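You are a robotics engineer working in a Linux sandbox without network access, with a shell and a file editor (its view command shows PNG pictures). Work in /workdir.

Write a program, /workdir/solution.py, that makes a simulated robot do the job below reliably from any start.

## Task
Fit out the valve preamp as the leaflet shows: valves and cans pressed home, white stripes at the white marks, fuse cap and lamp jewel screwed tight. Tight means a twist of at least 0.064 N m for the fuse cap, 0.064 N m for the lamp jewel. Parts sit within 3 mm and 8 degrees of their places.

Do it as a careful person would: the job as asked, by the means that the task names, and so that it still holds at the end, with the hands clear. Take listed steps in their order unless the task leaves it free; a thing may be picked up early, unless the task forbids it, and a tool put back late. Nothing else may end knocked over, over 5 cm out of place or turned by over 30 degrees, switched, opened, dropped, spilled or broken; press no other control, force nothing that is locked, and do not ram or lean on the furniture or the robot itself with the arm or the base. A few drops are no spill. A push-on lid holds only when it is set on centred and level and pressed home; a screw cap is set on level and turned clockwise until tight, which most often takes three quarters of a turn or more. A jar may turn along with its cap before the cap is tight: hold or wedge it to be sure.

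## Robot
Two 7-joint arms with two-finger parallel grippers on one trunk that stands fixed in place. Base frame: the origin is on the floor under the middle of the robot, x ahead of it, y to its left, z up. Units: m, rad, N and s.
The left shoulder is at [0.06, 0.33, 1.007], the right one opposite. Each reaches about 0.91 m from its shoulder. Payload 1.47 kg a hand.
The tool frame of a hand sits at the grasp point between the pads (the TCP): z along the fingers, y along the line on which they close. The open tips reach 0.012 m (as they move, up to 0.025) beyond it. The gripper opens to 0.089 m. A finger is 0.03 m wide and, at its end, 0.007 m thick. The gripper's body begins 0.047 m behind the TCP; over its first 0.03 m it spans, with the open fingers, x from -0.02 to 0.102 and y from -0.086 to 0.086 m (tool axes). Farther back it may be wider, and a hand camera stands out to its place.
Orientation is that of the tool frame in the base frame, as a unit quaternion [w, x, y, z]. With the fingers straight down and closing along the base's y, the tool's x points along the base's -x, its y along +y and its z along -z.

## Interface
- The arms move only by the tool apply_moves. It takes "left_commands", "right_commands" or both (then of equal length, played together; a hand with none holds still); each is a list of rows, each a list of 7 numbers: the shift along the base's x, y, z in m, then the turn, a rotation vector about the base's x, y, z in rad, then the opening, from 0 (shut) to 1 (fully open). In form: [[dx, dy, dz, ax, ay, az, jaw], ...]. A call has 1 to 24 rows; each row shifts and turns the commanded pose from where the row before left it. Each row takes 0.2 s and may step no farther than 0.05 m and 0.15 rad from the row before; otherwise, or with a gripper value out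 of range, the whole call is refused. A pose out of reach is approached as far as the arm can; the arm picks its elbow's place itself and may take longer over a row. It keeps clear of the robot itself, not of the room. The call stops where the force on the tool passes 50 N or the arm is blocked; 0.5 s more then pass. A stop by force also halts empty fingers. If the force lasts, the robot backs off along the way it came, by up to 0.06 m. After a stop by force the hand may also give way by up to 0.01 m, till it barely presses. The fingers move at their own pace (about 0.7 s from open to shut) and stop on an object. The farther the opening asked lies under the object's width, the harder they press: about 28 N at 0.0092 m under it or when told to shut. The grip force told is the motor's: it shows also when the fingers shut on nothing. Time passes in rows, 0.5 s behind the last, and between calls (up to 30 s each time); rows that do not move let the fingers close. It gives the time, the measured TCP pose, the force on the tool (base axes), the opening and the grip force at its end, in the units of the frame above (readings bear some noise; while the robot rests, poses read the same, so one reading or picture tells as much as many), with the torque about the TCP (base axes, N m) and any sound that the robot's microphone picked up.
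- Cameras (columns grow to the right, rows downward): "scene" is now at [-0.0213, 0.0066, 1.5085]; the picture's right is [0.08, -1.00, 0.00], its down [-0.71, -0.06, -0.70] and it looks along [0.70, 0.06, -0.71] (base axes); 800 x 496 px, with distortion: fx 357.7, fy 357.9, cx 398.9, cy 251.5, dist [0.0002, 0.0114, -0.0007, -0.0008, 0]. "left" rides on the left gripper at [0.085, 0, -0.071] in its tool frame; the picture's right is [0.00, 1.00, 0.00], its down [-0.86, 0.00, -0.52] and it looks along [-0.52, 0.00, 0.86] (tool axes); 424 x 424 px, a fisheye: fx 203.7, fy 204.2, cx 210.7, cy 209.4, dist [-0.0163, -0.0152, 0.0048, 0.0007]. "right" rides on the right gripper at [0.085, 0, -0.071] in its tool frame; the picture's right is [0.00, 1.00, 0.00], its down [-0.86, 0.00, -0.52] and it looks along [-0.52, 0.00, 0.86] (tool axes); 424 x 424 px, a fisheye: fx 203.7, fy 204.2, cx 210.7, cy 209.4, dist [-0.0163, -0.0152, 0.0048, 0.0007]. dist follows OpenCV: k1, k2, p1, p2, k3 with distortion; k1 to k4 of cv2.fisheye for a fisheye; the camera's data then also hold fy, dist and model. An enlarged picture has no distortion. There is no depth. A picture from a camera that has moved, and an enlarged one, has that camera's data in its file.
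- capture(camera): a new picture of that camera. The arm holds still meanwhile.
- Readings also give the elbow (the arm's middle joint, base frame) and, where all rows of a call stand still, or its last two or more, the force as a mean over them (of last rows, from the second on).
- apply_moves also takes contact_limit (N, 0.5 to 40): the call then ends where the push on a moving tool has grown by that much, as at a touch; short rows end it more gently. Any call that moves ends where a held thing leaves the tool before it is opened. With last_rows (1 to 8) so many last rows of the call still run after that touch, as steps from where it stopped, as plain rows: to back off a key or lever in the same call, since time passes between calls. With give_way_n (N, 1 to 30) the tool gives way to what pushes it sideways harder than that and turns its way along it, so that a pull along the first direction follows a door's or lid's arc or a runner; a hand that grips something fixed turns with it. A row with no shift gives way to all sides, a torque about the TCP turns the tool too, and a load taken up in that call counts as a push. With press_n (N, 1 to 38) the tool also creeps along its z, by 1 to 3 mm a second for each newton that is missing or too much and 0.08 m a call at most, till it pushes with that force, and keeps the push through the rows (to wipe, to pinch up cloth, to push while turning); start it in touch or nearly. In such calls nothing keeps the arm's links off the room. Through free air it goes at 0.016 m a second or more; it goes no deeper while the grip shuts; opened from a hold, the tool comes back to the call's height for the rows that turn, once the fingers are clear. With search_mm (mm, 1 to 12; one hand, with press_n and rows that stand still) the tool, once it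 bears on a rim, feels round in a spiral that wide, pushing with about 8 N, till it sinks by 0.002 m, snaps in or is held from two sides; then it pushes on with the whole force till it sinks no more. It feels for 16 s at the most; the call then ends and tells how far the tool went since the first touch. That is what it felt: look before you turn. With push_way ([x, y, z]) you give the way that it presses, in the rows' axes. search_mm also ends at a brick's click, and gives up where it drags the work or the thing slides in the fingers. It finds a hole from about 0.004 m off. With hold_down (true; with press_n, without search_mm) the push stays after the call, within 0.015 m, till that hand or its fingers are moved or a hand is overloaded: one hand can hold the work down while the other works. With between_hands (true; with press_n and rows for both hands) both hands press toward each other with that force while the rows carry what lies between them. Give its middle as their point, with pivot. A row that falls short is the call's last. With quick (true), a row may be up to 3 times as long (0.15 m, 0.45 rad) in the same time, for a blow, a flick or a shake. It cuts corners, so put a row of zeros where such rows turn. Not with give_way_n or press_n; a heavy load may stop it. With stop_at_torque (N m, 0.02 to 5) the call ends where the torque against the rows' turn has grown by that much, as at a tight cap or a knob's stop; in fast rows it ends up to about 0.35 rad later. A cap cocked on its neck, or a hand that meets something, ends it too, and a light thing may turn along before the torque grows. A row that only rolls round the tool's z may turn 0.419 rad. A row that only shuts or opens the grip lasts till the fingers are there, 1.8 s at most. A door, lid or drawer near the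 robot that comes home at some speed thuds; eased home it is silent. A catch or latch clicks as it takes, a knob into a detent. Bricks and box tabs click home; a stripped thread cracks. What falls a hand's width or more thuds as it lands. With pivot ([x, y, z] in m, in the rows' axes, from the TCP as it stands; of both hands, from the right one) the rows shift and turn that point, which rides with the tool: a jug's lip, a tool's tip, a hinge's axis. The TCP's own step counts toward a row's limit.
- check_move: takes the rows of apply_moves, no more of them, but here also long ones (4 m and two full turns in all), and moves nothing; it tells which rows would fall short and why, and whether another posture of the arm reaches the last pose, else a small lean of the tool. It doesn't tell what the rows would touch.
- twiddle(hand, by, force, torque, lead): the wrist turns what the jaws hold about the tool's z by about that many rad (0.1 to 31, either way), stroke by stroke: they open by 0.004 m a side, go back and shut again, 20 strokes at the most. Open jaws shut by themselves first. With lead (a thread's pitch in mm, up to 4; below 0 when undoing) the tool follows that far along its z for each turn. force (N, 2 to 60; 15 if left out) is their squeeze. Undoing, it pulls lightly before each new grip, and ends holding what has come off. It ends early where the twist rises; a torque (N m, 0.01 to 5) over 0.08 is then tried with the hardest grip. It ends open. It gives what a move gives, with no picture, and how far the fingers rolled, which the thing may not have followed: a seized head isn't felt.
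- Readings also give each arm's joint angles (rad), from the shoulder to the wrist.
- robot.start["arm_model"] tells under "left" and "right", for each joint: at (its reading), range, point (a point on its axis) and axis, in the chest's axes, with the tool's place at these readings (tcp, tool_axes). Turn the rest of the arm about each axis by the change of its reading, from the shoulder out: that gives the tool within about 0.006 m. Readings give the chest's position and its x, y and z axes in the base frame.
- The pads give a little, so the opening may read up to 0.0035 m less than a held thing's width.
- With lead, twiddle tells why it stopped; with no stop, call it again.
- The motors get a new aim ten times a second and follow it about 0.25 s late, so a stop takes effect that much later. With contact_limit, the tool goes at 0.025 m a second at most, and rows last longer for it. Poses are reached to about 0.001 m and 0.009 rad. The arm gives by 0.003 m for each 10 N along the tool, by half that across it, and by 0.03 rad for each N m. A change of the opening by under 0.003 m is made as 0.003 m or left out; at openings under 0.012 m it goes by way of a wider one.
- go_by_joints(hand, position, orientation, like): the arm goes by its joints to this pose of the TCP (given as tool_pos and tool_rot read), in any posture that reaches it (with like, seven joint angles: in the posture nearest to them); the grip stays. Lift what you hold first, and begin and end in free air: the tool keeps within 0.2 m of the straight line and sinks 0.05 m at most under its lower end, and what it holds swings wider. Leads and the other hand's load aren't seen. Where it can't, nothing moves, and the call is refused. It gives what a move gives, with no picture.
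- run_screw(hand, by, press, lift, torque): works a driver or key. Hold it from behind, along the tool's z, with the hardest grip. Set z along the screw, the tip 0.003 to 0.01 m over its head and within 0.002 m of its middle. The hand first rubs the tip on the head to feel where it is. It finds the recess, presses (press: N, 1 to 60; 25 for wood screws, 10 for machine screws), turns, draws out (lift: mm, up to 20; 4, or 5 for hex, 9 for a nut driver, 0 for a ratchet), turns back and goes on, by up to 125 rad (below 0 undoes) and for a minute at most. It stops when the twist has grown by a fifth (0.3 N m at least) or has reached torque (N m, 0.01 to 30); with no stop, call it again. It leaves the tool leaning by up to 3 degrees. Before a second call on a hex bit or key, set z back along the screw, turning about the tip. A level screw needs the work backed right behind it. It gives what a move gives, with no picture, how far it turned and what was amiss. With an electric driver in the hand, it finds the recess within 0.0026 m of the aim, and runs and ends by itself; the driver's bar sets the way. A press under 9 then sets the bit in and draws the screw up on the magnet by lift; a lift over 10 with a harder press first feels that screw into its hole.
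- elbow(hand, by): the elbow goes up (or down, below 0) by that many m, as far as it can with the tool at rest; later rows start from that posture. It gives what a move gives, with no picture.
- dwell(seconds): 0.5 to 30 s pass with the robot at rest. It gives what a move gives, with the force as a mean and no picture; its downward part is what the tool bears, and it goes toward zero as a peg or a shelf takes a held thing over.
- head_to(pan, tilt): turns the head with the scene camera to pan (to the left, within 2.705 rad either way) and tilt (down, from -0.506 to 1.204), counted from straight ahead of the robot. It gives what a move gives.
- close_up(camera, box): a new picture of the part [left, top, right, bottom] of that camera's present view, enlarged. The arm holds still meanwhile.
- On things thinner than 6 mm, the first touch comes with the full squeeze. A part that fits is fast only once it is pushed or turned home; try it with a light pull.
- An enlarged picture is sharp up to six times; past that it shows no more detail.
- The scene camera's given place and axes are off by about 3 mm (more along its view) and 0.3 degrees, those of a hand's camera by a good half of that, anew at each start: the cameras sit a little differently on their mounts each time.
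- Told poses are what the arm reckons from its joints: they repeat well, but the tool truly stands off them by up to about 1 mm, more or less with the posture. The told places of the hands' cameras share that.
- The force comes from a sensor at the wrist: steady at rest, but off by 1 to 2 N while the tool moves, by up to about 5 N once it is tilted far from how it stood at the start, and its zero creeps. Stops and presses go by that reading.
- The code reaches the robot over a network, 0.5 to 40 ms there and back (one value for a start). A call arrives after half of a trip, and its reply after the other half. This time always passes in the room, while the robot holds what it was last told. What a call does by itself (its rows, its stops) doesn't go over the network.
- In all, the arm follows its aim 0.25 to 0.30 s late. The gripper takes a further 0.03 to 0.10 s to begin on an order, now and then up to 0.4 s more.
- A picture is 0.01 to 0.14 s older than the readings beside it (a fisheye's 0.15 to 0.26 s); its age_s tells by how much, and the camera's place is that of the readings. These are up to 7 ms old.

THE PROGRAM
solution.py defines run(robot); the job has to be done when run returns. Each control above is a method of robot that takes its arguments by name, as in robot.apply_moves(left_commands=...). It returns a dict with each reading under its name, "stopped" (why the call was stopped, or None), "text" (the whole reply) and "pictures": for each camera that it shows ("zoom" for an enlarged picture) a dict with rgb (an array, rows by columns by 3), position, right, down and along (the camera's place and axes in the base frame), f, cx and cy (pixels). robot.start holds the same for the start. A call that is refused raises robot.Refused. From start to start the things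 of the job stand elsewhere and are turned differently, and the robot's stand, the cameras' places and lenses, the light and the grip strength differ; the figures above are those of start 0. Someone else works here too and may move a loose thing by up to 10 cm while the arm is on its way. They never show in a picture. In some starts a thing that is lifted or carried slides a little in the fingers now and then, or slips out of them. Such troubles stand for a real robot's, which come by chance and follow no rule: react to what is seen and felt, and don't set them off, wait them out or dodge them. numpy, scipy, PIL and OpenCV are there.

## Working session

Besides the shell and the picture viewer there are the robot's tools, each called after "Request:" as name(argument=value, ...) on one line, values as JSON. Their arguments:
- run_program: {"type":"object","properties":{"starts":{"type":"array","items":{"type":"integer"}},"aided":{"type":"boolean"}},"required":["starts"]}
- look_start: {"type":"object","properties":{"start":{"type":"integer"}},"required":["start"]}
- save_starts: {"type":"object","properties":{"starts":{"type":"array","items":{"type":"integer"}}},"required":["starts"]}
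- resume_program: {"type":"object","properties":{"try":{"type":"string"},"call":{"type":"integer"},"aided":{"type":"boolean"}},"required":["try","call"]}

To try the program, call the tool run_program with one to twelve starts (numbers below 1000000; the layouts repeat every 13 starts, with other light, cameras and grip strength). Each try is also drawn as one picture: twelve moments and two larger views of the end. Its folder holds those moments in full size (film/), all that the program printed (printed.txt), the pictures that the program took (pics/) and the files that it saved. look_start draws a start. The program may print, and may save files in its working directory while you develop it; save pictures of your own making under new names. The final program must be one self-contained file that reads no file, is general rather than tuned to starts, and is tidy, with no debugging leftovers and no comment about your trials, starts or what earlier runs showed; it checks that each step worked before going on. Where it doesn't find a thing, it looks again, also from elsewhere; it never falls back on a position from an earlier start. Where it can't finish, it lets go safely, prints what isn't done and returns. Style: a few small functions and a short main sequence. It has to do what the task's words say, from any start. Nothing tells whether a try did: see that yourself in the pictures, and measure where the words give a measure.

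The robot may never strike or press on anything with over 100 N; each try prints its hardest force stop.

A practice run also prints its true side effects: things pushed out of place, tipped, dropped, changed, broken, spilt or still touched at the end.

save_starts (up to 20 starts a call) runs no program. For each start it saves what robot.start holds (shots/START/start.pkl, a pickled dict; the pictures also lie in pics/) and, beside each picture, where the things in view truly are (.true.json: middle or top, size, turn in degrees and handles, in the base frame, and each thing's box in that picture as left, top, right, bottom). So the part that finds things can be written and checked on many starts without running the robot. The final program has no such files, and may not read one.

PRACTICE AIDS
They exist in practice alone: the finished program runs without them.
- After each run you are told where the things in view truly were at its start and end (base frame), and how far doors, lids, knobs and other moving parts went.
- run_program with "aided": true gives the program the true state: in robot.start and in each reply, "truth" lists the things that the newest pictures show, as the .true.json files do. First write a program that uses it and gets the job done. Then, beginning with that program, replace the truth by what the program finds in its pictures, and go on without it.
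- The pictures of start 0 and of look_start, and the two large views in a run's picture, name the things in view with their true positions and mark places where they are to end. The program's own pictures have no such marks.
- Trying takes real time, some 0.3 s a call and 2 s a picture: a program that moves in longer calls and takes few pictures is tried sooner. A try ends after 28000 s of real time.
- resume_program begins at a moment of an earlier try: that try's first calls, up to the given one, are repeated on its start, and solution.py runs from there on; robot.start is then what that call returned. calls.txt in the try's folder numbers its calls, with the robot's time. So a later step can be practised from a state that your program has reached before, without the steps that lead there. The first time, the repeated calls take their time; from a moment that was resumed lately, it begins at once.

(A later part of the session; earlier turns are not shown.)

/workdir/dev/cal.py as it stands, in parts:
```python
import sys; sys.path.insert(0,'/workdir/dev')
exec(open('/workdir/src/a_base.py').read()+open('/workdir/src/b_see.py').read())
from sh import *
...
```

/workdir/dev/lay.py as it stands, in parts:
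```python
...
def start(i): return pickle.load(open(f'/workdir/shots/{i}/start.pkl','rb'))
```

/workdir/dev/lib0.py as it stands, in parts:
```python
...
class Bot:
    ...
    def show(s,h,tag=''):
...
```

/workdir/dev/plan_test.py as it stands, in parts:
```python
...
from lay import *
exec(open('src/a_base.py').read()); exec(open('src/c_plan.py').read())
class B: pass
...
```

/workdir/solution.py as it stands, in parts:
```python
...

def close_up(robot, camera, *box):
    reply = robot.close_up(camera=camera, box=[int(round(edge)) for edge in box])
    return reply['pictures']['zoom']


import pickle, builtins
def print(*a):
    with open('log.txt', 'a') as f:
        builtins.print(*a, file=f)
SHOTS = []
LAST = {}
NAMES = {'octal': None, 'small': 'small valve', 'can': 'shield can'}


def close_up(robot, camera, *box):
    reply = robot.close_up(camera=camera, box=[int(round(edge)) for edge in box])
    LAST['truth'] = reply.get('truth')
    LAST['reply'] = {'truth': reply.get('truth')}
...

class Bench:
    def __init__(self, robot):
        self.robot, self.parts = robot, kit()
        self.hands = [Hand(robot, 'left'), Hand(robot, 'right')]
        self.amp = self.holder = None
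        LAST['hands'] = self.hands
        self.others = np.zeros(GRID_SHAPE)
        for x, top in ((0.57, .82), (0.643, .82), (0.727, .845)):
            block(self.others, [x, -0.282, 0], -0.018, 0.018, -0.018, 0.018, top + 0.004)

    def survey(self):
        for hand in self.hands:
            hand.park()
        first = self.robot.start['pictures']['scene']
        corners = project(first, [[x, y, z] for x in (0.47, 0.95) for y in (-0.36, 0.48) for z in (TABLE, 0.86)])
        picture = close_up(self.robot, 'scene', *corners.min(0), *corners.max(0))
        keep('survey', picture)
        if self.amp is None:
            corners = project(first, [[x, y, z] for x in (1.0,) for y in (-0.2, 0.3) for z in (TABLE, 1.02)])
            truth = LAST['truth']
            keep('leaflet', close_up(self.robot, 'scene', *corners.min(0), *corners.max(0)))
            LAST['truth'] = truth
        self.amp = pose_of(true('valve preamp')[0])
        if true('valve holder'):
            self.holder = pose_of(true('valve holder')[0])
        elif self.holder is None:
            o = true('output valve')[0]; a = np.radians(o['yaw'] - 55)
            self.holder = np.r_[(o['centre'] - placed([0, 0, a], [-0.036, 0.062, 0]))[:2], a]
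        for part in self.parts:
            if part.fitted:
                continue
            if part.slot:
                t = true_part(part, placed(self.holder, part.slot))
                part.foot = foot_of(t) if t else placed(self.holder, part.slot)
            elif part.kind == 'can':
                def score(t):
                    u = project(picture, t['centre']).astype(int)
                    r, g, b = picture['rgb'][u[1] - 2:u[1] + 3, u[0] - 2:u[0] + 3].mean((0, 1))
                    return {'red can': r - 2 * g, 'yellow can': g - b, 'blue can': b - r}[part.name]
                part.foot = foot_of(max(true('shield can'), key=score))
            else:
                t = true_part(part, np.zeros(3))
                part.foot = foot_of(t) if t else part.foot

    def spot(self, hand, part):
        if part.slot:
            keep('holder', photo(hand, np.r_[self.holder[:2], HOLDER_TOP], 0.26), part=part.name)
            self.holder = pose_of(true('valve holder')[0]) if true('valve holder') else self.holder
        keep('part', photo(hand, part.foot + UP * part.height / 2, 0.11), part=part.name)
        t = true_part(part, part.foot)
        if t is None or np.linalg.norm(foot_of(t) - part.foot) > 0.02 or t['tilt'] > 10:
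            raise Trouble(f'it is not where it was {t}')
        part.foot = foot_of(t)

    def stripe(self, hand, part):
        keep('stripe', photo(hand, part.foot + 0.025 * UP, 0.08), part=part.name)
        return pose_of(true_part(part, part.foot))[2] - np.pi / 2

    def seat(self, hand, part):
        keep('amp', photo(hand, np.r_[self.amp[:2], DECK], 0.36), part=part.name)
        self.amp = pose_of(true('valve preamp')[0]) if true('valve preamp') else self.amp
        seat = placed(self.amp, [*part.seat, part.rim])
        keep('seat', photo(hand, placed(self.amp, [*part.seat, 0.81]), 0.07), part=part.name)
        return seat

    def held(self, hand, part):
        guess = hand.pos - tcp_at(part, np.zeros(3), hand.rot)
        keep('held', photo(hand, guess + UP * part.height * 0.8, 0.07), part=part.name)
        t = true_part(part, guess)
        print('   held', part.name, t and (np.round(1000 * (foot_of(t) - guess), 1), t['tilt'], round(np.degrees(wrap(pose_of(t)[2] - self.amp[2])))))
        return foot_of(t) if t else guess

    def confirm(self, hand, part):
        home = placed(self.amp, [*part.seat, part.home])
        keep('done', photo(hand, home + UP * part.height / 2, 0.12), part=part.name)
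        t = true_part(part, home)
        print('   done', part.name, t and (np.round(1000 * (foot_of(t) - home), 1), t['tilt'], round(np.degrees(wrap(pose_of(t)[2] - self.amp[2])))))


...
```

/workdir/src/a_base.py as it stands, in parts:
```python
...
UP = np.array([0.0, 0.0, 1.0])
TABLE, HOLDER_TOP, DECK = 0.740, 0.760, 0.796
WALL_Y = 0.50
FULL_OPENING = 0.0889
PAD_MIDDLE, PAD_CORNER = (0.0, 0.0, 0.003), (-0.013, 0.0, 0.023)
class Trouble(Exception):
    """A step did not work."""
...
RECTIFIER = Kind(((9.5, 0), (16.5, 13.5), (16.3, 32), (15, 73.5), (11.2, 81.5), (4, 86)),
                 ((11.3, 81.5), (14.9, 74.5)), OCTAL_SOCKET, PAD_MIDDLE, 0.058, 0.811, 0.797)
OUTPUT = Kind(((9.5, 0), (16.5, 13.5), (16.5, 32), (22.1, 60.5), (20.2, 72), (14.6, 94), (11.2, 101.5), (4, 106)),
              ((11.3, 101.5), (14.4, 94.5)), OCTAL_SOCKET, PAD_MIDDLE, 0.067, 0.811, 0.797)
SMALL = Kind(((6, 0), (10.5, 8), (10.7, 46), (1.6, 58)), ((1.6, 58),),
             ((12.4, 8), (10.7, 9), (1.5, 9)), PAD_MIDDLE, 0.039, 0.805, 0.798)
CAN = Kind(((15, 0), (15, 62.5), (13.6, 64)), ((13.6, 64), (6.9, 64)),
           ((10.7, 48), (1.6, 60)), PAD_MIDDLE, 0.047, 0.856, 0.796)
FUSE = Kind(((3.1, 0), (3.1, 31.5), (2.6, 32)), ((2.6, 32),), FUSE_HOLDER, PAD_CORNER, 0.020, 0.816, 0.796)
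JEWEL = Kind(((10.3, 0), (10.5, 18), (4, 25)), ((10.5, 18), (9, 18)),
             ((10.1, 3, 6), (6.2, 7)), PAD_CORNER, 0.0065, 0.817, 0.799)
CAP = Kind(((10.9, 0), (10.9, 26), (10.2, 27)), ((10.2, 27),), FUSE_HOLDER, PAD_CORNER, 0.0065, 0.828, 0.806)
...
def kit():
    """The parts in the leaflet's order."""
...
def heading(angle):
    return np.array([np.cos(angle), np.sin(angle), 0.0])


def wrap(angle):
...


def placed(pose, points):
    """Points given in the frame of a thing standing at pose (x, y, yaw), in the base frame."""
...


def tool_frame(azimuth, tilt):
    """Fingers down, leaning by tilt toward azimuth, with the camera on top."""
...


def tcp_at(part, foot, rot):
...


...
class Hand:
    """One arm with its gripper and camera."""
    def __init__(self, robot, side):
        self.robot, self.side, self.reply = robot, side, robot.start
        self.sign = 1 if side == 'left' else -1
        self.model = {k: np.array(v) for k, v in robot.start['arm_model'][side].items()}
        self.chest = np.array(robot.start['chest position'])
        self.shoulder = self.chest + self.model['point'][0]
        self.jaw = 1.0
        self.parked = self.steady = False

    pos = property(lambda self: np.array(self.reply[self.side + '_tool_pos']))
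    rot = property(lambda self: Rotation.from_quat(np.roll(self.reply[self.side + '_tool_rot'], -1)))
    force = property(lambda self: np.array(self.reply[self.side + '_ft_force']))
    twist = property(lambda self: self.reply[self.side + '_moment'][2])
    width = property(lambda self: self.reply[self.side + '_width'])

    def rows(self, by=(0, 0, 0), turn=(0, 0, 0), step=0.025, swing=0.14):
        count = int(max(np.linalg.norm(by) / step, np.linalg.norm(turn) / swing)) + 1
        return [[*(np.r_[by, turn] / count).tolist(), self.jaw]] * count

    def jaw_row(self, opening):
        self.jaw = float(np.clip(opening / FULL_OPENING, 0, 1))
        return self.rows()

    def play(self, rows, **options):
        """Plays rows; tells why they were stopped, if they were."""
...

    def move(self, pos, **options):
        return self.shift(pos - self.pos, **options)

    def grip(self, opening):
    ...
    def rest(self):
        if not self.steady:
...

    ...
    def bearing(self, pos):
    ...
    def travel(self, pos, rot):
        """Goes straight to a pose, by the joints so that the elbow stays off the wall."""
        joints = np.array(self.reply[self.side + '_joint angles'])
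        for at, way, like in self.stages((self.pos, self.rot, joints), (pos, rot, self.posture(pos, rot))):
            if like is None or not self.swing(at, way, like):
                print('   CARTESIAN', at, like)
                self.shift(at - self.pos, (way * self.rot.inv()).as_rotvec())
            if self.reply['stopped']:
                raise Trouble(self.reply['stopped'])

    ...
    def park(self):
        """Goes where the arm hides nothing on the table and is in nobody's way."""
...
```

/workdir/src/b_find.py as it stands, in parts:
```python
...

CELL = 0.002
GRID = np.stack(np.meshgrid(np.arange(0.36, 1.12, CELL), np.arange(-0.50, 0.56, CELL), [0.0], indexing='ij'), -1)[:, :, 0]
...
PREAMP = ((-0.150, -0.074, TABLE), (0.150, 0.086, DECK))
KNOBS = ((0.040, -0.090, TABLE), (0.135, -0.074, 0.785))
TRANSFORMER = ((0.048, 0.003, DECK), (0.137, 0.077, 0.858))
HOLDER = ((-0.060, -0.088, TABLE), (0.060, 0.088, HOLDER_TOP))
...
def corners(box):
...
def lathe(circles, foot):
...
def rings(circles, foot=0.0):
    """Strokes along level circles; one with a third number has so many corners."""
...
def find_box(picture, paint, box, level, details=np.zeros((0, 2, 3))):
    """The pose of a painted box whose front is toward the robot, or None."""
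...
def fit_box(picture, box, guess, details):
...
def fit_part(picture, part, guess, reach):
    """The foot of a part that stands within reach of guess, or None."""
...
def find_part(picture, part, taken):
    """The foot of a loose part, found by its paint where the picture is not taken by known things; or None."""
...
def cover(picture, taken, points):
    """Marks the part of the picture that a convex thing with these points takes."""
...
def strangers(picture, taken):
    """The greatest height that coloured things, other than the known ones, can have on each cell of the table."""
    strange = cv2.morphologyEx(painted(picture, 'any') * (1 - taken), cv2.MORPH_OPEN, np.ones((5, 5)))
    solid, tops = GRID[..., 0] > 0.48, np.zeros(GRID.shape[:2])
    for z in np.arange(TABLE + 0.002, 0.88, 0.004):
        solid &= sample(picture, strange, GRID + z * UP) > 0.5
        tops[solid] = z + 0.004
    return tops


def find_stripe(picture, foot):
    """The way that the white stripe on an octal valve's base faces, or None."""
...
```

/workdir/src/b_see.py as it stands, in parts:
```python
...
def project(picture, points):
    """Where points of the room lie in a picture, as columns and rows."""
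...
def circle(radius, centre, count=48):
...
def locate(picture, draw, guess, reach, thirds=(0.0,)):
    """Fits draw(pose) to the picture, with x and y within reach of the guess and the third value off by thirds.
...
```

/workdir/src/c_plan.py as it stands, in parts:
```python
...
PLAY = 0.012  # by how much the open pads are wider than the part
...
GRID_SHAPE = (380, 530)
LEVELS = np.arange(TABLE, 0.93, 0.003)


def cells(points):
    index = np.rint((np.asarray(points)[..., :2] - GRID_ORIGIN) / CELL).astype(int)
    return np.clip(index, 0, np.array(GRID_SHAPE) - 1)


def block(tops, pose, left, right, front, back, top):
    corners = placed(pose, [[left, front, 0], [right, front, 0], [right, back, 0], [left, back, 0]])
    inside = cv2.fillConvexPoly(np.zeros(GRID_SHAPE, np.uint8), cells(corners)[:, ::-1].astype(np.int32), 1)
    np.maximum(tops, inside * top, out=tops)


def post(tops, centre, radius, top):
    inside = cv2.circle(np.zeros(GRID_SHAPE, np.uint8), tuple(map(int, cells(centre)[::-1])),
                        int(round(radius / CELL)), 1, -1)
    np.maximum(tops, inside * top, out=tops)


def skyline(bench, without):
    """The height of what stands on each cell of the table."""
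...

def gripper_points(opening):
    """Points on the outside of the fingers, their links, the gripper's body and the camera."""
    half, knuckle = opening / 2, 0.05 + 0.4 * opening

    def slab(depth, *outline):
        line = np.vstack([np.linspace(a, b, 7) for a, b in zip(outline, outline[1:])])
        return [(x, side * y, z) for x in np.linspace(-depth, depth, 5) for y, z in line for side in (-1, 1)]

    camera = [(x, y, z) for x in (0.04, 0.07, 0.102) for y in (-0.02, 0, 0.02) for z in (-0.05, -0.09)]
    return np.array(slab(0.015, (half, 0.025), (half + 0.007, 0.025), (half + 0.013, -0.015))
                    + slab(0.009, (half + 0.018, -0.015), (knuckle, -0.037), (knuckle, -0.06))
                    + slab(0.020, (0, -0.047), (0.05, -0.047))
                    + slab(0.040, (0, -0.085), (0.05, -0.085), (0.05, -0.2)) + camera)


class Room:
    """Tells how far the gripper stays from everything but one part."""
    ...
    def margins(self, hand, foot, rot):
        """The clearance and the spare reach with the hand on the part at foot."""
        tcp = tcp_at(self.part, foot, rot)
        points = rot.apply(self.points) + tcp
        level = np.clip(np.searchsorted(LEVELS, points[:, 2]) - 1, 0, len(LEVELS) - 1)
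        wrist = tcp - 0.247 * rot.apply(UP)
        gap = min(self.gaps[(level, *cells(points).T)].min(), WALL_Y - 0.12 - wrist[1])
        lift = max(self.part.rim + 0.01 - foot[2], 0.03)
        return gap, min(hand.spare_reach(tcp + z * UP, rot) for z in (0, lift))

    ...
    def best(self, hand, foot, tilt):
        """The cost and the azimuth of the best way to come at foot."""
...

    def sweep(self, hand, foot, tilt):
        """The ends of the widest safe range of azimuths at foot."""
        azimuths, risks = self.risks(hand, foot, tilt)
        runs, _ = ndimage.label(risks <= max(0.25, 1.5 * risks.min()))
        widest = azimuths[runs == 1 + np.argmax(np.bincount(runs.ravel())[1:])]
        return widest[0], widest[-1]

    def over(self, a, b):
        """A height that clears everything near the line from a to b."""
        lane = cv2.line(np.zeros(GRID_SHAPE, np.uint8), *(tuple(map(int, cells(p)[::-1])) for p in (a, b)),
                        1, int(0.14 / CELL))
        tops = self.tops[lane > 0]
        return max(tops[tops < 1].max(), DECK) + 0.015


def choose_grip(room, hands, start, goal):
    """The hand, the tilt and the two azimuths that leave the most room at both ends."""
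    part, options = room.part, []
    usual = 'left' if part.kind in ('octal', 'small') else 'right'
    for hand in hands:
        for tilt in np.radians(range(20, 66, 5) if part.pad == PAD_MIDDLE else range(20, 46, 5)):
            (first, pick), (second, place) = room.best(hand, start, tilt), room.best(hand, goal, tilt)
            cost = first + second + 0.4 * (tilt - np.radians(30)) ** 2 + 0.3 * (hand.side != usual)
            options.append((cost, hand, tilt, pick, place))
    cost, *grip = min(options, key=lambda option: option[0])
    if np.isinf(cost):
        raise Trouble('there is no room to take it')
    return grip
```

View /workdir/tmp/m.png

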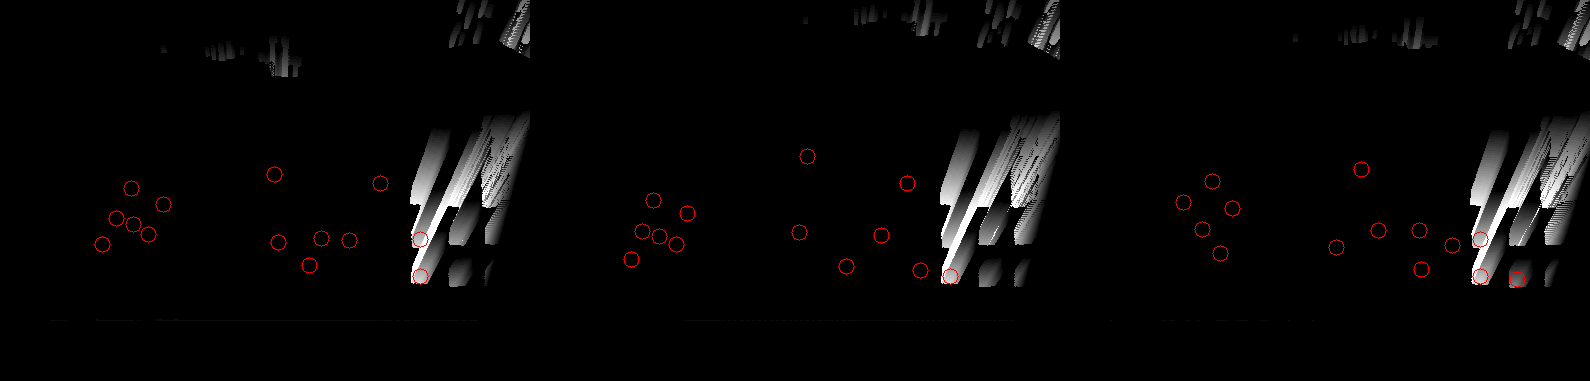

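```bash
cd /workdir; python3 - <<'E'
import re
s=open('src/b_find.py').read()
s=re.sub(r"\n    print\('    (fit|stripe)'.*","",s)
s=s.replace("""        tops[solid] = z + 0.004
    return tops
""","""        tops[solid] = z + 0.004
    return ndimage.grey_opening(tops, 9)
""")
s+='''

class Bench:
    """The two hands, and where the things of the job stand."""

    def __init__(self, robot):
        self.robot, self.parts = robot, kit()
        self.hands = Hand(robot, 'left'), Hand(robot, 'right')
        self.sockets = np.vstack([rings(part.kind.marks[:2], [*part.seat, DECK])[::3] for part in self.parts[:5]])
        self.scene_offset = np.zeros(3)
        self.amp = self.holder = self.others = None

    def views(self):
        """Pictures of the table: from the head, and then from the hands at several places."""
        for hand in self.hands:
            hand.park()
        box = project(self.robot.start['pictures']['scene'], corners(((0.47, -0.36, TABLE), (0.95, 0.48, 0.86))))
        picture = close_up(self.robot, 'scene', *box.min(0), *box.max(0))
        yield dict(picture, position=picture['position'] + self.scene_offset)
        for hand, x, y in zip(self.hands[::-1] * 2, (0.5, 0.5, 0.62, 0.62), (-0.05, 0.1, -0.2, 0.25)):
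            hand.travel(np.array([x, y, 1.05]), tool_frame(0, np.radians(30)))
            yield photo(hand, np.array([x + 0.15, y, TABLE]), 0.55)
            hand.park()

    def survey(self):
        """Finds everything anew, in as many views as it takes."""
        self.amp = self.holder = self.others = None
        for part in self.parts:
            part.foot = None
        for picture in self.views():
            if self.amp is None:
                self.amp = find_box(picture, 'green', PREAMP, DECK, self.sockets)
            if self.holder is None:
                self.holder = find_box(picture, 'wood', HOLDER, HOLDER_TOP - 0.01)
            if self.amp is not None and self.holder is not None and self.find_parts(picture):
                return
        if self.amp is None or self.holder is None:
            raise Trouble('the preamp or the valve holder is not to be seen')

    def boxes(self):
        return [placed(self.amp, corners(box)) for box in (PREAMP, KNOBS, TRANSFORMER)] + [
            placed(self.holder, corners(HOLDER))]

    def find_parts(self, picture):
        """Tells whether all parts have a known place now."""
        taken = np.zeros(picture['rgb'].shape[:2], np.float32)
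        for box in self.boxes():
            cover(picture, taken, box)
        for part in sorted(self.parts, key=lambda part: bool(part.paint) and not part.fitted):
            if part.fitted:
                part.foot = self.home(part)
            elif part.foot is None:
                part.foot = placed(self.holder, part.slot) if part.slot else find_part(picture, part, taken)
            if part.foot is not None:
                cover(picture, taken, lathe(part.kind.profile, part.foot))
        if self.others is None:
            self.others = strangers(picture, taken)
        return all(part.foot is not None for part in self.parts)

    def home(self, part):
        return placed(self.amp, [*part.seat, part.kind.home])

    def align(self):
        """Brings the head's camera into line with the left hand's, by a look at the preamp from both."""
        self.survey()
        hand, middle = self.hands[0], np.r_[self.amp[:2], DECK]
        hand.travel(middle + [-0.1, 0.02, 0.19], tool_frame(hand.bearing(middle), np.radians(35)))
        near = fit_box(photo(hand, middle, 0.36), PREAMP, self.amp, self.sockets)
        if near is not None:
            self.scene_offset = (near - self.amp) * [1, 1, 0]


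def spot(hand, part, reach):
    """Measures with the hand's camera where a part stands. Gives the picture."""
    picture = photo(hand, part.foot + UP * part.height / 2, 0.04 + 0.7 * part.height + 2 * reach)
    foot = fit_part(picture, part, part.foot, reach)
    if foot is None:
        raise Trouble('it is not where it should be')
    part.foot = foot
    return picture


def spot_seat(bench, hand, part):
    """Measures the part's seat with the hand's camera, and corrects the preamp's place by it."""
    drawing = placed((0, 0, bench.amp[2] + np.pi / 2), rings(part.kind.marks))
    guess = placed(bench.amp, [*part.seat, DECK])
    seat, score = locate(photo(hand, drawing.mean((0, 1)) + guess, 0.07), lambda at: drawing + at, guess, 0.01)
    if score < 0.35:
        raise Trouble('its seat is not where it should be')
    bench.amp = bench.amp + seat - guess


def spot_held(hand, part):
    """How far the top of the held part is off its place between the fingers."""
    guess = hand.pos - tcp_at(part, np.zeros(3), hand.rot)
    drawing = rings(part.kind.rings)
    foot, score = locate(photo(hand, guess + part.height * UP, 0.06), lambda at: drawing + at, guess, 0.008)
    return foot - guess if score > 0.35 else None
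'''
s+='''

def camera_mount(hand):
    """Where the hand's camera truly sits, in the tool's axes, as the open fingers in its first picture show."""
    mount, half = np.array([0.085, 0.0, -0.0707]), FULL_OPENING / 2
    pad = strokes(np.array([[0.0127, 0, 0.0102], [-0.0135, 0, 0.0102], [-0.0135, 0, -0.016]]), 12)
    back = strokes(np.array([[0.0147, 0.0088, -0.018], [0.0147, 0.0068, 0.0107], [0.0147, 0.002, 0.0107]]), 8)
    finger = np.vstack([pad, back]) + [0, half, 0]
    drawing = np.vstack([finger, finger * [1, -1, 1]]) @ hand.rot.as_matrix().T
    picture = dict(hand.robot.start['pictures'][hand.side], position=hand.rot.apply(mount))
    shift, score = locate(picture, lambda at: drawing + at, np.zeros(3), 0.006, np.linspace(-0.008, 0.008, 9))
    return mount - hand.rot.inv().apply(shift) if score > 0.55 else mount
'''
open('src/b_find.py','w').write(s)

s=open('src/b_see.py').read()
s+='''

def close_up(robot, camera, *box):
    return robot.close_up(camera=camera, box=[int(round(edge)) for edge in box])['pictures']['zoom']


def photo(hand, point, size):
    """An enlarged picture from the hand's camera, about size wide at point."""
    hand.rest()
    first, position = hand.robot.start['pictures'][hand.side], hand.pos + hand.rot.apply(hand.mount)
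    turn = hand.rot * hand.first_rot.inv()
    camera = dict(first, position=position, **{axis: turn.apply(first[axis]) for axis in ('right', 'down', 'along')})
    half = min(first['f'] * np.arctan2(size / 2, np.linalg.norm(point - position)), 150)
    column, row = np.clip(project(camera, point), half, len(first['rgb']) - half)
    picture = close_up(hand.robot, hand.side, column - half, row - half, column + half, row + half)
    return dict(picture, position=position)
'''
open('src/b_see.py','w').write(s)

s=open('src/a_base.py').read()
s=s.replace("""        self.parked = self.steady = False

    pos =""","""        self.parked = self.steady = False
        self.first_rot, self.mount = self.rot, camera_mount(self)

    pos =""")
s=re.sub(r"\n +print\('   (STOP|CARTESIAN)'.*","",s)
s=re.sub(r"\n +if np.abs\(like - self.reply.*\n.*UNLIKE.*","",s)
s=s.replace("""    twist = property(lambda self: self.reply[self.side + '_moment'][2])
""","""    azimuth = property(lambda self: self.rot.as_euler('ZYX')[0])
""")
s=s.replace("""    def move(self, pos, **options):
        return self.shift(pos - self.pos, **options)
""","""    def go(self, rows, **options):
        \"\"\"Plays rows that nothing should stop.\"\"\"
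        if self.play(rows, **options):
            raise Trouble(self.reply['stopped'])
""")
open('src/a_base.py','w').write(s)

s=open('src/c_plan.py').read()
i=s.index("CELL = 0.002"); j=s.index("def gripper_points")
s=s[:i]+'''LEVELS = np.arange(TABLE, 0.93, 0.003)


def cells(points):
    index = np.rint((np.asarray(points) - GRID[0, 0])[..., :2] / CELL).astype(int)
    return np.clip(index, 0, np.array(GRID.shape[:2]) - 1)


def skyline(bench, without):
    """The height of what stands on each cell of the table."""
    tops = np.where(GRID[..., 1] > WALL_Y, 2.0, bench.others)
    solids = [box - 0.004 * UP for box in bench.boxes()] + [placed(bench.amp, corners(LEAFLET))]
    solids += [circle(part.width / 2, part.foot + (part.height + 0.004) * UP) for part in bench.parts
               if part is not without and part.foot is not None and not (part.fitted and part.seat == without.seat)]
    for points in solids:
        ground = cv2.convexHull(cells(points)[:, ::-1].astype(np.int32))
        tops = np.maximum(tops, cv2.fillConvexPoly(np.zeros(tops.shape, np.uint8), ground, 1) * points[:, 2].max())
    return tops


'''+s[j:]
s=s.replace("self.part.rim","self.part.kind.rim").replace("np.zeros(GRID_SHAPE, np.uint8)","np.zeros(self.tops.shape, np.uint8)")
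s=s.replace("usual = 'left' if part.kind in ('octal', 'small') else 'right'","usual = 'left' if part.kind in (RECTIFIER, OUTPUT, SMALL) else 'right'")
s=s.replace("part.pad == PAD_MIDDLE","part.kind.pad == PAD_MIDDLE")
i=s.index("    def sweep("); j=s.index("    def over(")
s=s[:i]+'''    def sweep(self, hand, foot, tilt, most):
        """The ends of a range of azimuths at foot that is safe, and as wide as can be up to most."""
        azimuths, risks = self.risks(hand, foot, tilt)
        costs = risks + 0.02 * (azimuths - hand.bearing(foot)) ** 2
        for steps in range(round(most / np.radians(5)), 1, -1):
            worst = np.lib.stride_tricks.sliding_window_view(costs, steps + 1).max(1)
            if worst.min() < max(0.15, 1.5 * costs.min()):
                break
        return azimuths[worst.argmin()], azimuths[worst.argmin() + steps]

'''+s[j:]
open('src/c_plan.py','w').write(s)
s=open('src/b_find.py').read()
s=s.replace("TRANSFORMER = ((0.048, 0.003, DECK), (0.137, 0.077, 0.858))","TRANSFORMER = ((0.048, 0.003, DECK), (0.137, 0.077, 0.862))\nLEAFLET = ((-0.250, 0.130, TABLE), (0.250, 0.250, 1.02))")
s=s.replace("-0.074, 0.785))","-0.074, 0.789))")
open('src/b_find.py','w').write(s)
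E
cp src/d_job.py tmp/d_job_old.py
cat > src/d_job.py <<'E'


# ---------------------------------------------------------------- handling

def carry(hand, room, pos, rot, hanging=0.03):
    """Up and across to over pos, with the lowest point that hangs under the TCP clear of everything."""
    level = room.over(hand.pos, pos) + hanging
    if hand.pos[2] < level - 0.002:
        hand.go(hand.rows((level - hand.pos[2]) * UP))
    hand.travel(np.r_[pos[:2], max(level, pos[2])], rot)


def holds(hand, part):
    return hand.jaw == 0 and abs(hand.width + 0.0008 - part.width) < min(0.004, part.width / 3)


def take(hand, room, rot):
    """Comes down on the part, measuring it on the way, and shuts the fingers on it."""
    part = room.part
    over = (part.height - part.kind.hold + 0.04) * UP
    carry(hand, room, tcp_at(part, part.foot, rot) + over, rot)
    hand.go(hand.rows(tcp_at(part, part.foot, rot) + over - hand.pos))
    spot(hand, part, 0.01)
    hand.go(hand.rows(tcp_at(part, part.foot, rot) + over - 0.005 * UP - hand.pos))
    for _ in range(2):
        if not hand.shift(tcp_at(part, part.foot, rot) - hand.pos, contact_limit=6):
            break
    else:
        raise Trouble('the fingers met something on their way down')
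    spot(hand, part, 0.004)
    hand.go(hand.rows(tcp_at(part, part.foot, rot) - hand.pos) + hand.rows() + hand.jaw_row(0))
    if not holds(hand, part):
        raise Trouble('the fingers did not get it')


def let_go(hand, part):
    """Opens and draws back till the fingers are over the part."""
    rise = part.height - part.kind.hold + 0.03
    hand.play(hand.jaw_row(part.width + PLAY) + hand.rows(hand.rot.apply([0, 0, -0.02]) + rise * UP))


def turn_in_place(hand, room, angle):
    """Turns an octal valve where it stands, lifting it a little for each stroke."""
    part = room.part
    tilt = next((t for t in np.radians([0, 15]) if room.best(hand, part.foot, t)[0] < 0.5), np.radians(30))
    low, high = room.sweep(hand, part.foot, tilt, abs(angle) + 0.2)
    strokes = int(abs(angle) / (high - low)) + 1
    stroke = angle / strokes * UP
    take(hand, room, tool_frame((low + high - stroke[2]) / 2, tilt))
    for count in range(strokes):
        rows = hand.jaw_row(part.width + PLAY) + hand.rows(turn=-stroke) + hand.jaw_row(0) if count else []
        hand.go(rows + hand.rows(0.002 * UP) + hand.rows(turn=stroke) + hand.rows(-0.002 * UP))
    let_go(hand, part)


def face_mark(bench, hand, room, turn):
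    """Turns an octal valve till a carry with about this turn brings its stripe to the mark. Gives the true turn."""
    part, mark = room.part, bench.amp[2] - np.pi / 2
    view = np.clip(wrap(mark - turn + np.pi), hand.bearing(part.foot), hand.bearing(part.foot) + 0.7)
    for _ in range(6):
        carry(hand, room, part.foot + 0.14 * UP - 0.15 * heading(view), tool_frame(view, np.radians(35)))
        stripe = find_stripe(spot(hand, part, 0.01), part.foot)
        missing = np.radians(100) if stripe is None else wrap(mark - stripe - turn)
        if abs(missing) < np.radians(5):
            return turn + missing
        turn_in_place(hand, room, missing)
    raise Trouble('its stripe does not come round')


def pick_up(bench, room):
    """Takes the part in the way that leaves the most room. Gives the hand and how it must be turned at the seat."""
    part = room.part
    hand, tilt, pick, place = choose_grip(room, bench.hands, part.foot, bench.home(part))
    for other in bench.hands:
        if other is not hand:
            other.park()
    hand.play(hand.jaw_row(part.width + PLAY))
    if part.keyed:
        place = pick + face_mark(bench, hand, room, place - pick)
    take(hand, room, tool_frame(pick, tilt))
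    return hand, tool_frame(place, tilt)


def bring(bench, hand, room, rot):
    """Carries the held part to just over its seat."""
    part = room.part
    hanging, rise = hand.pos[2] - part.foot[2], (part.kind.rim - part.kind.home) * UP
    hand.go(hand.rows(0.02 * UP, step=0.011))
    behind = 0.045 * heading(rot.as_euler('ZYX')[0])
    carry(hand, room, tcp_at(part, bench.home(part), rot) + rise + 0.012 * UP - behind, rot, hanging)
    spot_seat(bench, hand, part)
    off = spot_held(hand, part)
    if not holds(hand, part) or off is None or np.linalg.norm(off) > 0.003:
        raise Trouble('it has slid in the fingers')
    pos = tcp_at(part, bench.home(part), hand.rot) + rise
    hand.go(hand.rows((pos - hand.pos) * [1, 1, 0]) + hand.rows((pos[2] + 0.005 - hand.pos[2]) * UP))
    hand.go(hand.rows(pos + 0.002 * UP - hand.pos) + hand.rows() * 2)


def press(hand, free, limit, floor):
    """Pushes straight down, giving way sideways, till something snaps in or the force or the floor is reached."""
    lead = np.zeros(2)
    for _ in range(40):
        force = hand.force - free
        if 'snap' in hand.reply['text'] or force[2] > limit or hand.pos[2] < floor:
            break
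        aside = np.clip(0.00025 * force[:2], -0.0015, 0.0015)
        lead += 0.35 * aside * (force[2] > 3)
        hand.shift(np.r_[aside + lead, -0.002 if force[2] < 4 else -0.003])
    relax(hand, free)


def relax(hand, free):
    """Gives way till the hand bears next to nothing."""
    for _ in range(6):
        force = hand.force - free
        if np.linalg.norm(force) < 2.5:
            break
        hand.shift(np.clip(force * [0.00025, 0.00025, 0.0009], -0.016, 0.016))


def plug(hand, part, home):
    """Presses a valve or a can home, and tries it with a light pull."""
    free = hand.force
    if part.kind is CAN:
        hand.shift((home + 0.005 - hand.pos[2]) * UP, contact_limit=4)
    press(hand, free, 36, home - 0.004)
    for _ in range(5):
        hand.shift(0.0008 * UP)
        if (hand.force - free)[2] < -3:
            return relax(hand, free)
    raise Trouble('it does not hold in its seat')


def drop_in(hand, home):
    """Lowers the fuse into its holder, as far as the fingers can follow."""
    press(hand, hand.force, 4, home + 0.005)
    if hand.pos[2] > home + 0.009:
        raise Trouble('it does not go into its holder')


def screw(bench, hand, room, home):
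    """Sets the cap or the jewel on its thread and turns it, stroke by stroke, till a new grip turns it no more."""
    part, free = room.part, hand.force
    hand.shift((home + 0.006 - hand.pos[2]) * UP, contact_limit=3)
    press(hand, free, 3, home - 0.004)
    low, high = room.sweep(hand, bench.home(part), np.arccos(-hand.rot.apply(UP)[2]), np.radians(70))
    total = 0
    for count in range(80):
        before = hand.azimuth
        stopped = hand.play(hand.rows(-0.002 * UP) + hand.rows(turn=min(low - before, 0) * UP, swing=0.09),
                            pivot=hand.rot.apply(part.kind.pad).tolist(), stop_at_torque=TIGHT)
        turned = before - hand.azimuth
        total += turned
        if stopped and count and turned < np.radians(25) or total > 1.5 * THREAD or not holds(hand, part):
            break
        rows = ([] if stopped else hand.rows(0.002 * UP)) + hand.jaw_row(part.width + PLAY)
        hand.go(rows + hand.rows(turn=(high - hand.azimuth) * UP) + hand.jaw_row(0),
                pivot=hand.rot.apply(part.kind.pad).tolist())
    if not (stopped and holds(hand, part) and total > 0.7 * THREAD):
        raise Trouble('it does not run down its thread and get tight')


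def put_back(hand, room, pos, rot):
    """Sets the held part down where it was taken."""
    carry(hand, room, pos, rot, pos[2] - room.part.foot[2])
    hand.go(hand.rows(pos + 0.02 * UP - hand.pos))
    hand.shift(pos - hand.pos, contact_limit=5)
    let_go(hand, room.part)


def fit(bench, part):
    """One try at a part, from finding it to seeing it in its place."""
    bench.survey()
    if part.foot is None:
        raise Trouble('it is not to be seen')
    room = Room(bench, part)
    hand, rot = pick_up(bench, room)
    taken = hand.pos, hand.rot
    try:
        bring(bench, hand, room, rot)
        home = tcp_at(part, bench.home(part), rot)[2]
        if part.kind is FUSE:
            drop_in(hand, home)
        elif part.kind in (JEWEL, CAP):
            screw(bench, hand, room, home)
        else:
            plug(hand, part, home)
    except Trouble:
        if holds(hand, part):
            put_back(hand, room, *taken)
        raise
    let_go(hand, part)
    part.foot = bench.home(part)
    spot(hand, part, 0.003)
    part.fitted = True


def withdraw(bench):
    """Opens the fingers a little and lifts the hands off the work."""
    for hand in bench.hands:
        if not hand.parked:
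            hand.rest()
            hand.play(hand.jaw_row(hand.width + PLAY) + hand.rows(max(0.97 - hand.pos[2], 0) * UP))


def run(robot):
    bench = Bench(robot)
    for hand in bench.hands:
        roll = hand.reply[hand.side + '_joint angles'][6]
        hand.play(hand.rows(turn=-np.sign(roll) * hand.sign * np.pi * UP, swing=0.4))
    bench.align()
    for part in bench.parts:
        for _ in range(3):
            try:
                fit(bench, part)
                break
            except Trouble as trouble:
                print(f'{part.name}: {trouble}')
                withdraw(bench)
    for hand in bench.hands:
        hand.park()
    print('Not done:', [part.name for part in bench.parts if not part.fitted])
E
sed -i 's/^FULL_OPENING = 0.0889/FULL_OPENING = 0.0889\nTIGHT, THREAD = 0.12, 6 * np.pi  # the twist that ends the screwing, and the turn that the threads take/' src/a_base.py
cat > dev/debug.py <<'E'


# ======== development logging (not part of the final program)
import pickle as _pickle, functools as _ft, traceback as _tb
np.set_printoptions(precision=4, suppress=True, linewidth=200)
_D = {'truth': None, 'stack': [], 'part': None, 'bench': None, 'clock': 0}
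_print = print
def _log(*a):
    with open('log.txt', 'a') as f:
        _print('%6.1f' % _D['clock'], *a, file=f)
def print(*a):
    _log('!!', *a); _print(*a)
def _mm(v): return None if v is None else np.round(1000 * np.asarray(v), 1)
_TN = {'rectifier': 'rectifier valve', 'valve V1': 'small valve', 'valve V2': 'small valve', 'valve V3': 'small valve',
       'red can': 'shield can', 'blue can': 'shield can', 'yellow can': 'shield can'}
def _true(name, near):
    T = [t for t in _D['truth'] or [] if t['name'] == _TN.get(name, name)]
    return min(T, key=lambda t: np.linalg.norm(np.array(t['centre'][:2]) - near[:2])) if T else None
def _vs(part, foot):
    t = _true(part.name, foot)
    return '' if t is None else 'TRUE-is %s tilt %s yaw %s' % (_mm(np.r_[t['centre'][:2], t['foot_top_z'][0]] - foot), t['tilt'], t['yaw'])

class _Robot:
    def __init__(self, robot): self._r, self.start, self.Refused, self.n = robot, robot.start, robot.Refused, 0
    def __getattr__(self, name):
        def call(**k):
            try:
                r = getattr(self._r, name)(**k)
            except self.Refused as e:
                _log('   REFUSED', name, str(e)[:150]); raise
            self.n += 1
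            _D['clock'] = r.get('clock', _D['clock'])
            if r.get('truth'): _D['truth'] = r['truth']
            if name == 'close_up':
                _D['zoom'] = r['pictures']['zoom']
                if k['camera'] == 'scene': _keep(_D['zoom'])
            side = k.get('hand') or ('left' if 'left_commands' in k else 'right')
            if r.get('stopped'): _log('   STOP', '/'.join(_D['stack'][-2:]), r['stopped'][:70], r[side + '_tool_pos'], r[side + '_ft_force'], r[side + '_moment'], r[side + '_width'])
            for line in r['text'].split('\n'):
                if any(w in line for w in ('snap', 'thud', 'crack', 'click', 'clink', 'heard', 'sound')): _log('   SOUND', line[:120])
            if name == 'go_by_joints' and np.abs(np.array(k['like']) - r[side + '_joint angles']).max() > 0.15:
                _log('   UNLIKE', np.round(k['like'], 2), r[side + '_joint angles'])
            if name == 'apply_moves' and _D['stack'][-1:] and _D['stack'][-1] in ('press', 'relax', 'plug', 'screw'):
                h = _D['hand']
                _log('      ', _D['stack'][-1], 'z %.1f' % (1000 * r[side + '_tool_pos'][2]), np.round(r[side + '_ft_force'], 1), 'Mz', r[side + '_moment'][2], 'w', r[side + '_width'],
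                     'az %.0f' % np.degrees(Rotation.from_quat(np.roll(r[side + '_tool_rot'], -1)).as_euler('ZYX')[0]))
            return r
        return call

def _keep(picture, hand=None):
    small = {k: v for k, v in picture.items() if k not in ('edges', 'hsv')}
    small['rgb'] = cv2.imencode('.png', picture['rgb'])[1]
    reply = {'truth': _D['truth']}
    if hand: reply.update(side=hand.side, pos=hand.pos, rot=hand.rot.as_quat(), width=hand.width)
    b = _D['bench']
    with open('shots.pkl', 'ab') as f:
        _pickle.dump(dict(label='/'.join([x for x in _D['stack'] if x != 'photo'][-2:]), picture=small, reply=reply, part=_D['part'] and _D['part'].name, clock=_D['clock'],
                          foot=_D['part'] and _D['part'].foot, amp=b and b.amp, offset=b and b.scene_offset), f)

def _wrap(name, after=None, before=None, owner=None):
    old = getattr(owner, name) if owner else globals()[name]
    def new(*a, **k):
        if before: before(*a, **k)
        _D['stack'].append(name)
        try:
            r = old(*a, **k)
            if after: after(r, *a, **k)
        finally:
            _D['stack'].pop()
        return r
    setattr(owner, name, new) if owner else globals().__setitem__(name, new)

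def _fit_before(bench, part):
    _D['part'], _D['bench'] = part, bench; _log('==', part.name, 'call', bench.robot.n)
def _grip_after(r, *a):
    _D['hand'] = r[0]; _log('  grip', r[0].side, np.degrees(r[1:]).round())
def _held_after(r, hand, part):
    g = hand.pos - tcp_at(part, np.zeros(3), hand.rot); t = _true(part.name, g); z = Rotation.from_rotvec(-hand.azimuth * UP)
    _log('  held', None if r is None else _mm(z.apply(r)), 'score %.2f' % _D['score'], 'w', hand.width,
         t and ('TRUE', _mm(z.apply(np.r_[t['centre'][:2], t['foot_top_z'][0]] - g)), 'tilt', t['tilt'], 'yaw-amp', round(t['yaw'] - np.degrees(_D['bench'].amp[2]))))
def _stripe_after(r, picture, foot):
    t = _true(_D['part'].name, foot); _log('  stripe', r and round(np.degrees(wrap(r)), 1), t and ('TRUE', round(np.degrees(wrap(np.radians(t['yaw'] - 90))))))
def _survey_after(r, b):
    _log('  survey amp', b.amp, 'holder', b.holder, [(p.name.split()[0], None if p.foot is None else _mm(p.foot[:2]).round().tolist()) for p in b.parts if p.paint and not p.fitted])
_wrap('photo', lambda r, hand, *a: _keep(r, hand))
_wrap('locate', lambda r, *a: _D.update(score=r[1], moved=r[0] - a[2]))
_wrap('fit_part', lambda r, pic, part, g, reach: 'find_part' in _D['stack'] or _log('  ', _D['stack'][-3], 'fit', 'score %.2f' % _D['score'], _mm(_D['moved'][:2]), _vs(part, g if r is None else r)))
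_wrap('camera_mount', lambda r, h: _log('mount', _mm(r), _D['score']))
_wrap('spot_seat', lambda r, *a: _log('  seat score %.2f' % _D['score'], _mm(_D['moved'][:2])))
_wrap('spot_held', _held_after); _wrap('find_stripe', _stripe_after)
_wrap('fit', None, _fit_before); _wrap('choose_grip', _grip_after)
_wrap('sweep', lambda r, *a: _log('  sweep', np.degrees(r).round(), 'tilt', round(np.degrees(a[3]))), owner=Room)
_wrap('survey', _survey_after, owner=Bench); _wrap('align', lambda r, b: _log('align', _mm(b.scene_offset), _D['score']), owner=Bench)
for _n in ('spot', 'take', 'face_mark', 'turn_in_place', 'bring', 'press', 'relax', 'plug', 'screw', 'drop_in', 'let_go', 'put_back', 'find_part', 'carry'): _wrap(_n)
_run = run
def run(robot):
    try:
        _run(_Robot(robot))
    except Exception:
        _log(_tb.format_exc()); raise
    _log('END')
E
cat > dev/mk.sh <<'E'
#!/bin/bash
cd /workdir; cat src/a_base.py src/b_see.py src/b_find.py src/c_plan.py src/d_job.py > tmp/final.py; cat tmp/final.py dev/debug.py $@ > solution.py; python3 -c "import solution"; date
E
dev/mk.sh; python3 -m pyflakes tmp/final.py 2>&1 | head; wc -l tmp/final.py
```

```text
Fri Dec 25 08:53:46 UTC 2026
python3.13: No module named pyflakes
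879 tmp/final.py
```

Request:
run_program(starts=[6], aided=true)

```text
start 6: the program ran to its end; ended at 900 s after 663 calls; force stops 0; side effects: none; picture: runs/022_start6/film.png
truly, at the start (base frame, m): valve preamp middle [0.816, -0.027, 0.797], turned -82.0 degrees; output valve middle [0.729, 0.313, 0.799], turned -22.0 degrees; rectifier valve middle [0.745, 0.243, 0.789], turned -127.0 degrees; small valve middle [0.681, 0.228, 0.782], turned -77.0 degrees; small valve middle [0.665, 0.298, 0.782], turned -77.0 degrees; small valve middle [0.606, 0.284, 0.782], turned -77.0 degrees; shield can middle [0.654, -0.147, 0.772], turned -83.0 degrees; shield can middle [0.665, -0.23, 0.772], turned -89.0 degrees; shield can middle [0.653, -0.044, 0.772], turned -67.0 degrees; fuse cap middle [0.558, -0.032, 0.753], turned -90.0 degrees; lamp jewel middle [0.57, -0.212, 0.752], turned -92.0 degrees; door lever middle [0.339, 0.522, 1.021], turned to -0.0 degrees (shut 0.0, open 40.0); tall block middle [0.57, -0.282, 0.78], turned -93.0 degrees; valve holder middle [0.677, 0.264, 0.75], turned -77.0 degrees; tall block middle [0.643, -0.282, 0.78], turned -87.0 degrees
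truly, at the end (base frame, m): valve preamp middle [0.816, -0.027, 0.797], turned -82.0 degrees; output valve middle [0.843, 0.078, 0.85], turned -83.0 degrees; rectifier valve middle [0.854, 0.0, 0.84], turned -82.0 degrees; small valve middle [0.782, -0.026, 0.827], turned -109.0 degrees; small valve middle [0.767, 0.087, 0.827], turned -93.0 degrees; small valve middle [0.774, 0.031, 0.827], turned -90.0 degrees; shield can middle [0.766, 0.088, 0.828], turned -95.0 degrees; shield can middle [0.774, 0.031, 0.828], turned 43.0 degrees; shield can middle [0.782, -0.025, 0.828], turned -70.0 degrees; fuse cap middle [0.798, -0.145, 0.82], turned -109.0 degrees; lamp jewel middle [0.79, -0.086, 0.812], turned -54.0 degrees; door lever middle [0.339, 0.522, 1.021], turned to -0.0 degrees (shut 0.0, open 40.0); door middle [0.05, 0.522, 0.999], turned to 0.0 degrees (shut 0.0, open 100.0); tall block middle [0.57, -0.282, 0.78], turned -93.0 degrees; short block middle [0.563, -0.356, 0.755], turned -86.0 degrees; short block middle [0.563, -0.428, 0.755], turned -91.0 degrees
truly, parts that move: door lever turns from 0 (shut) to 40 (open) degrees: -0 at the start, -0 to -0 on the way, -0 at the end; door turns from 0 (shut) to 100 (open) degrees: 0 at the start, 0 to 0 on the way, 0 at the end
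Not done: []
```

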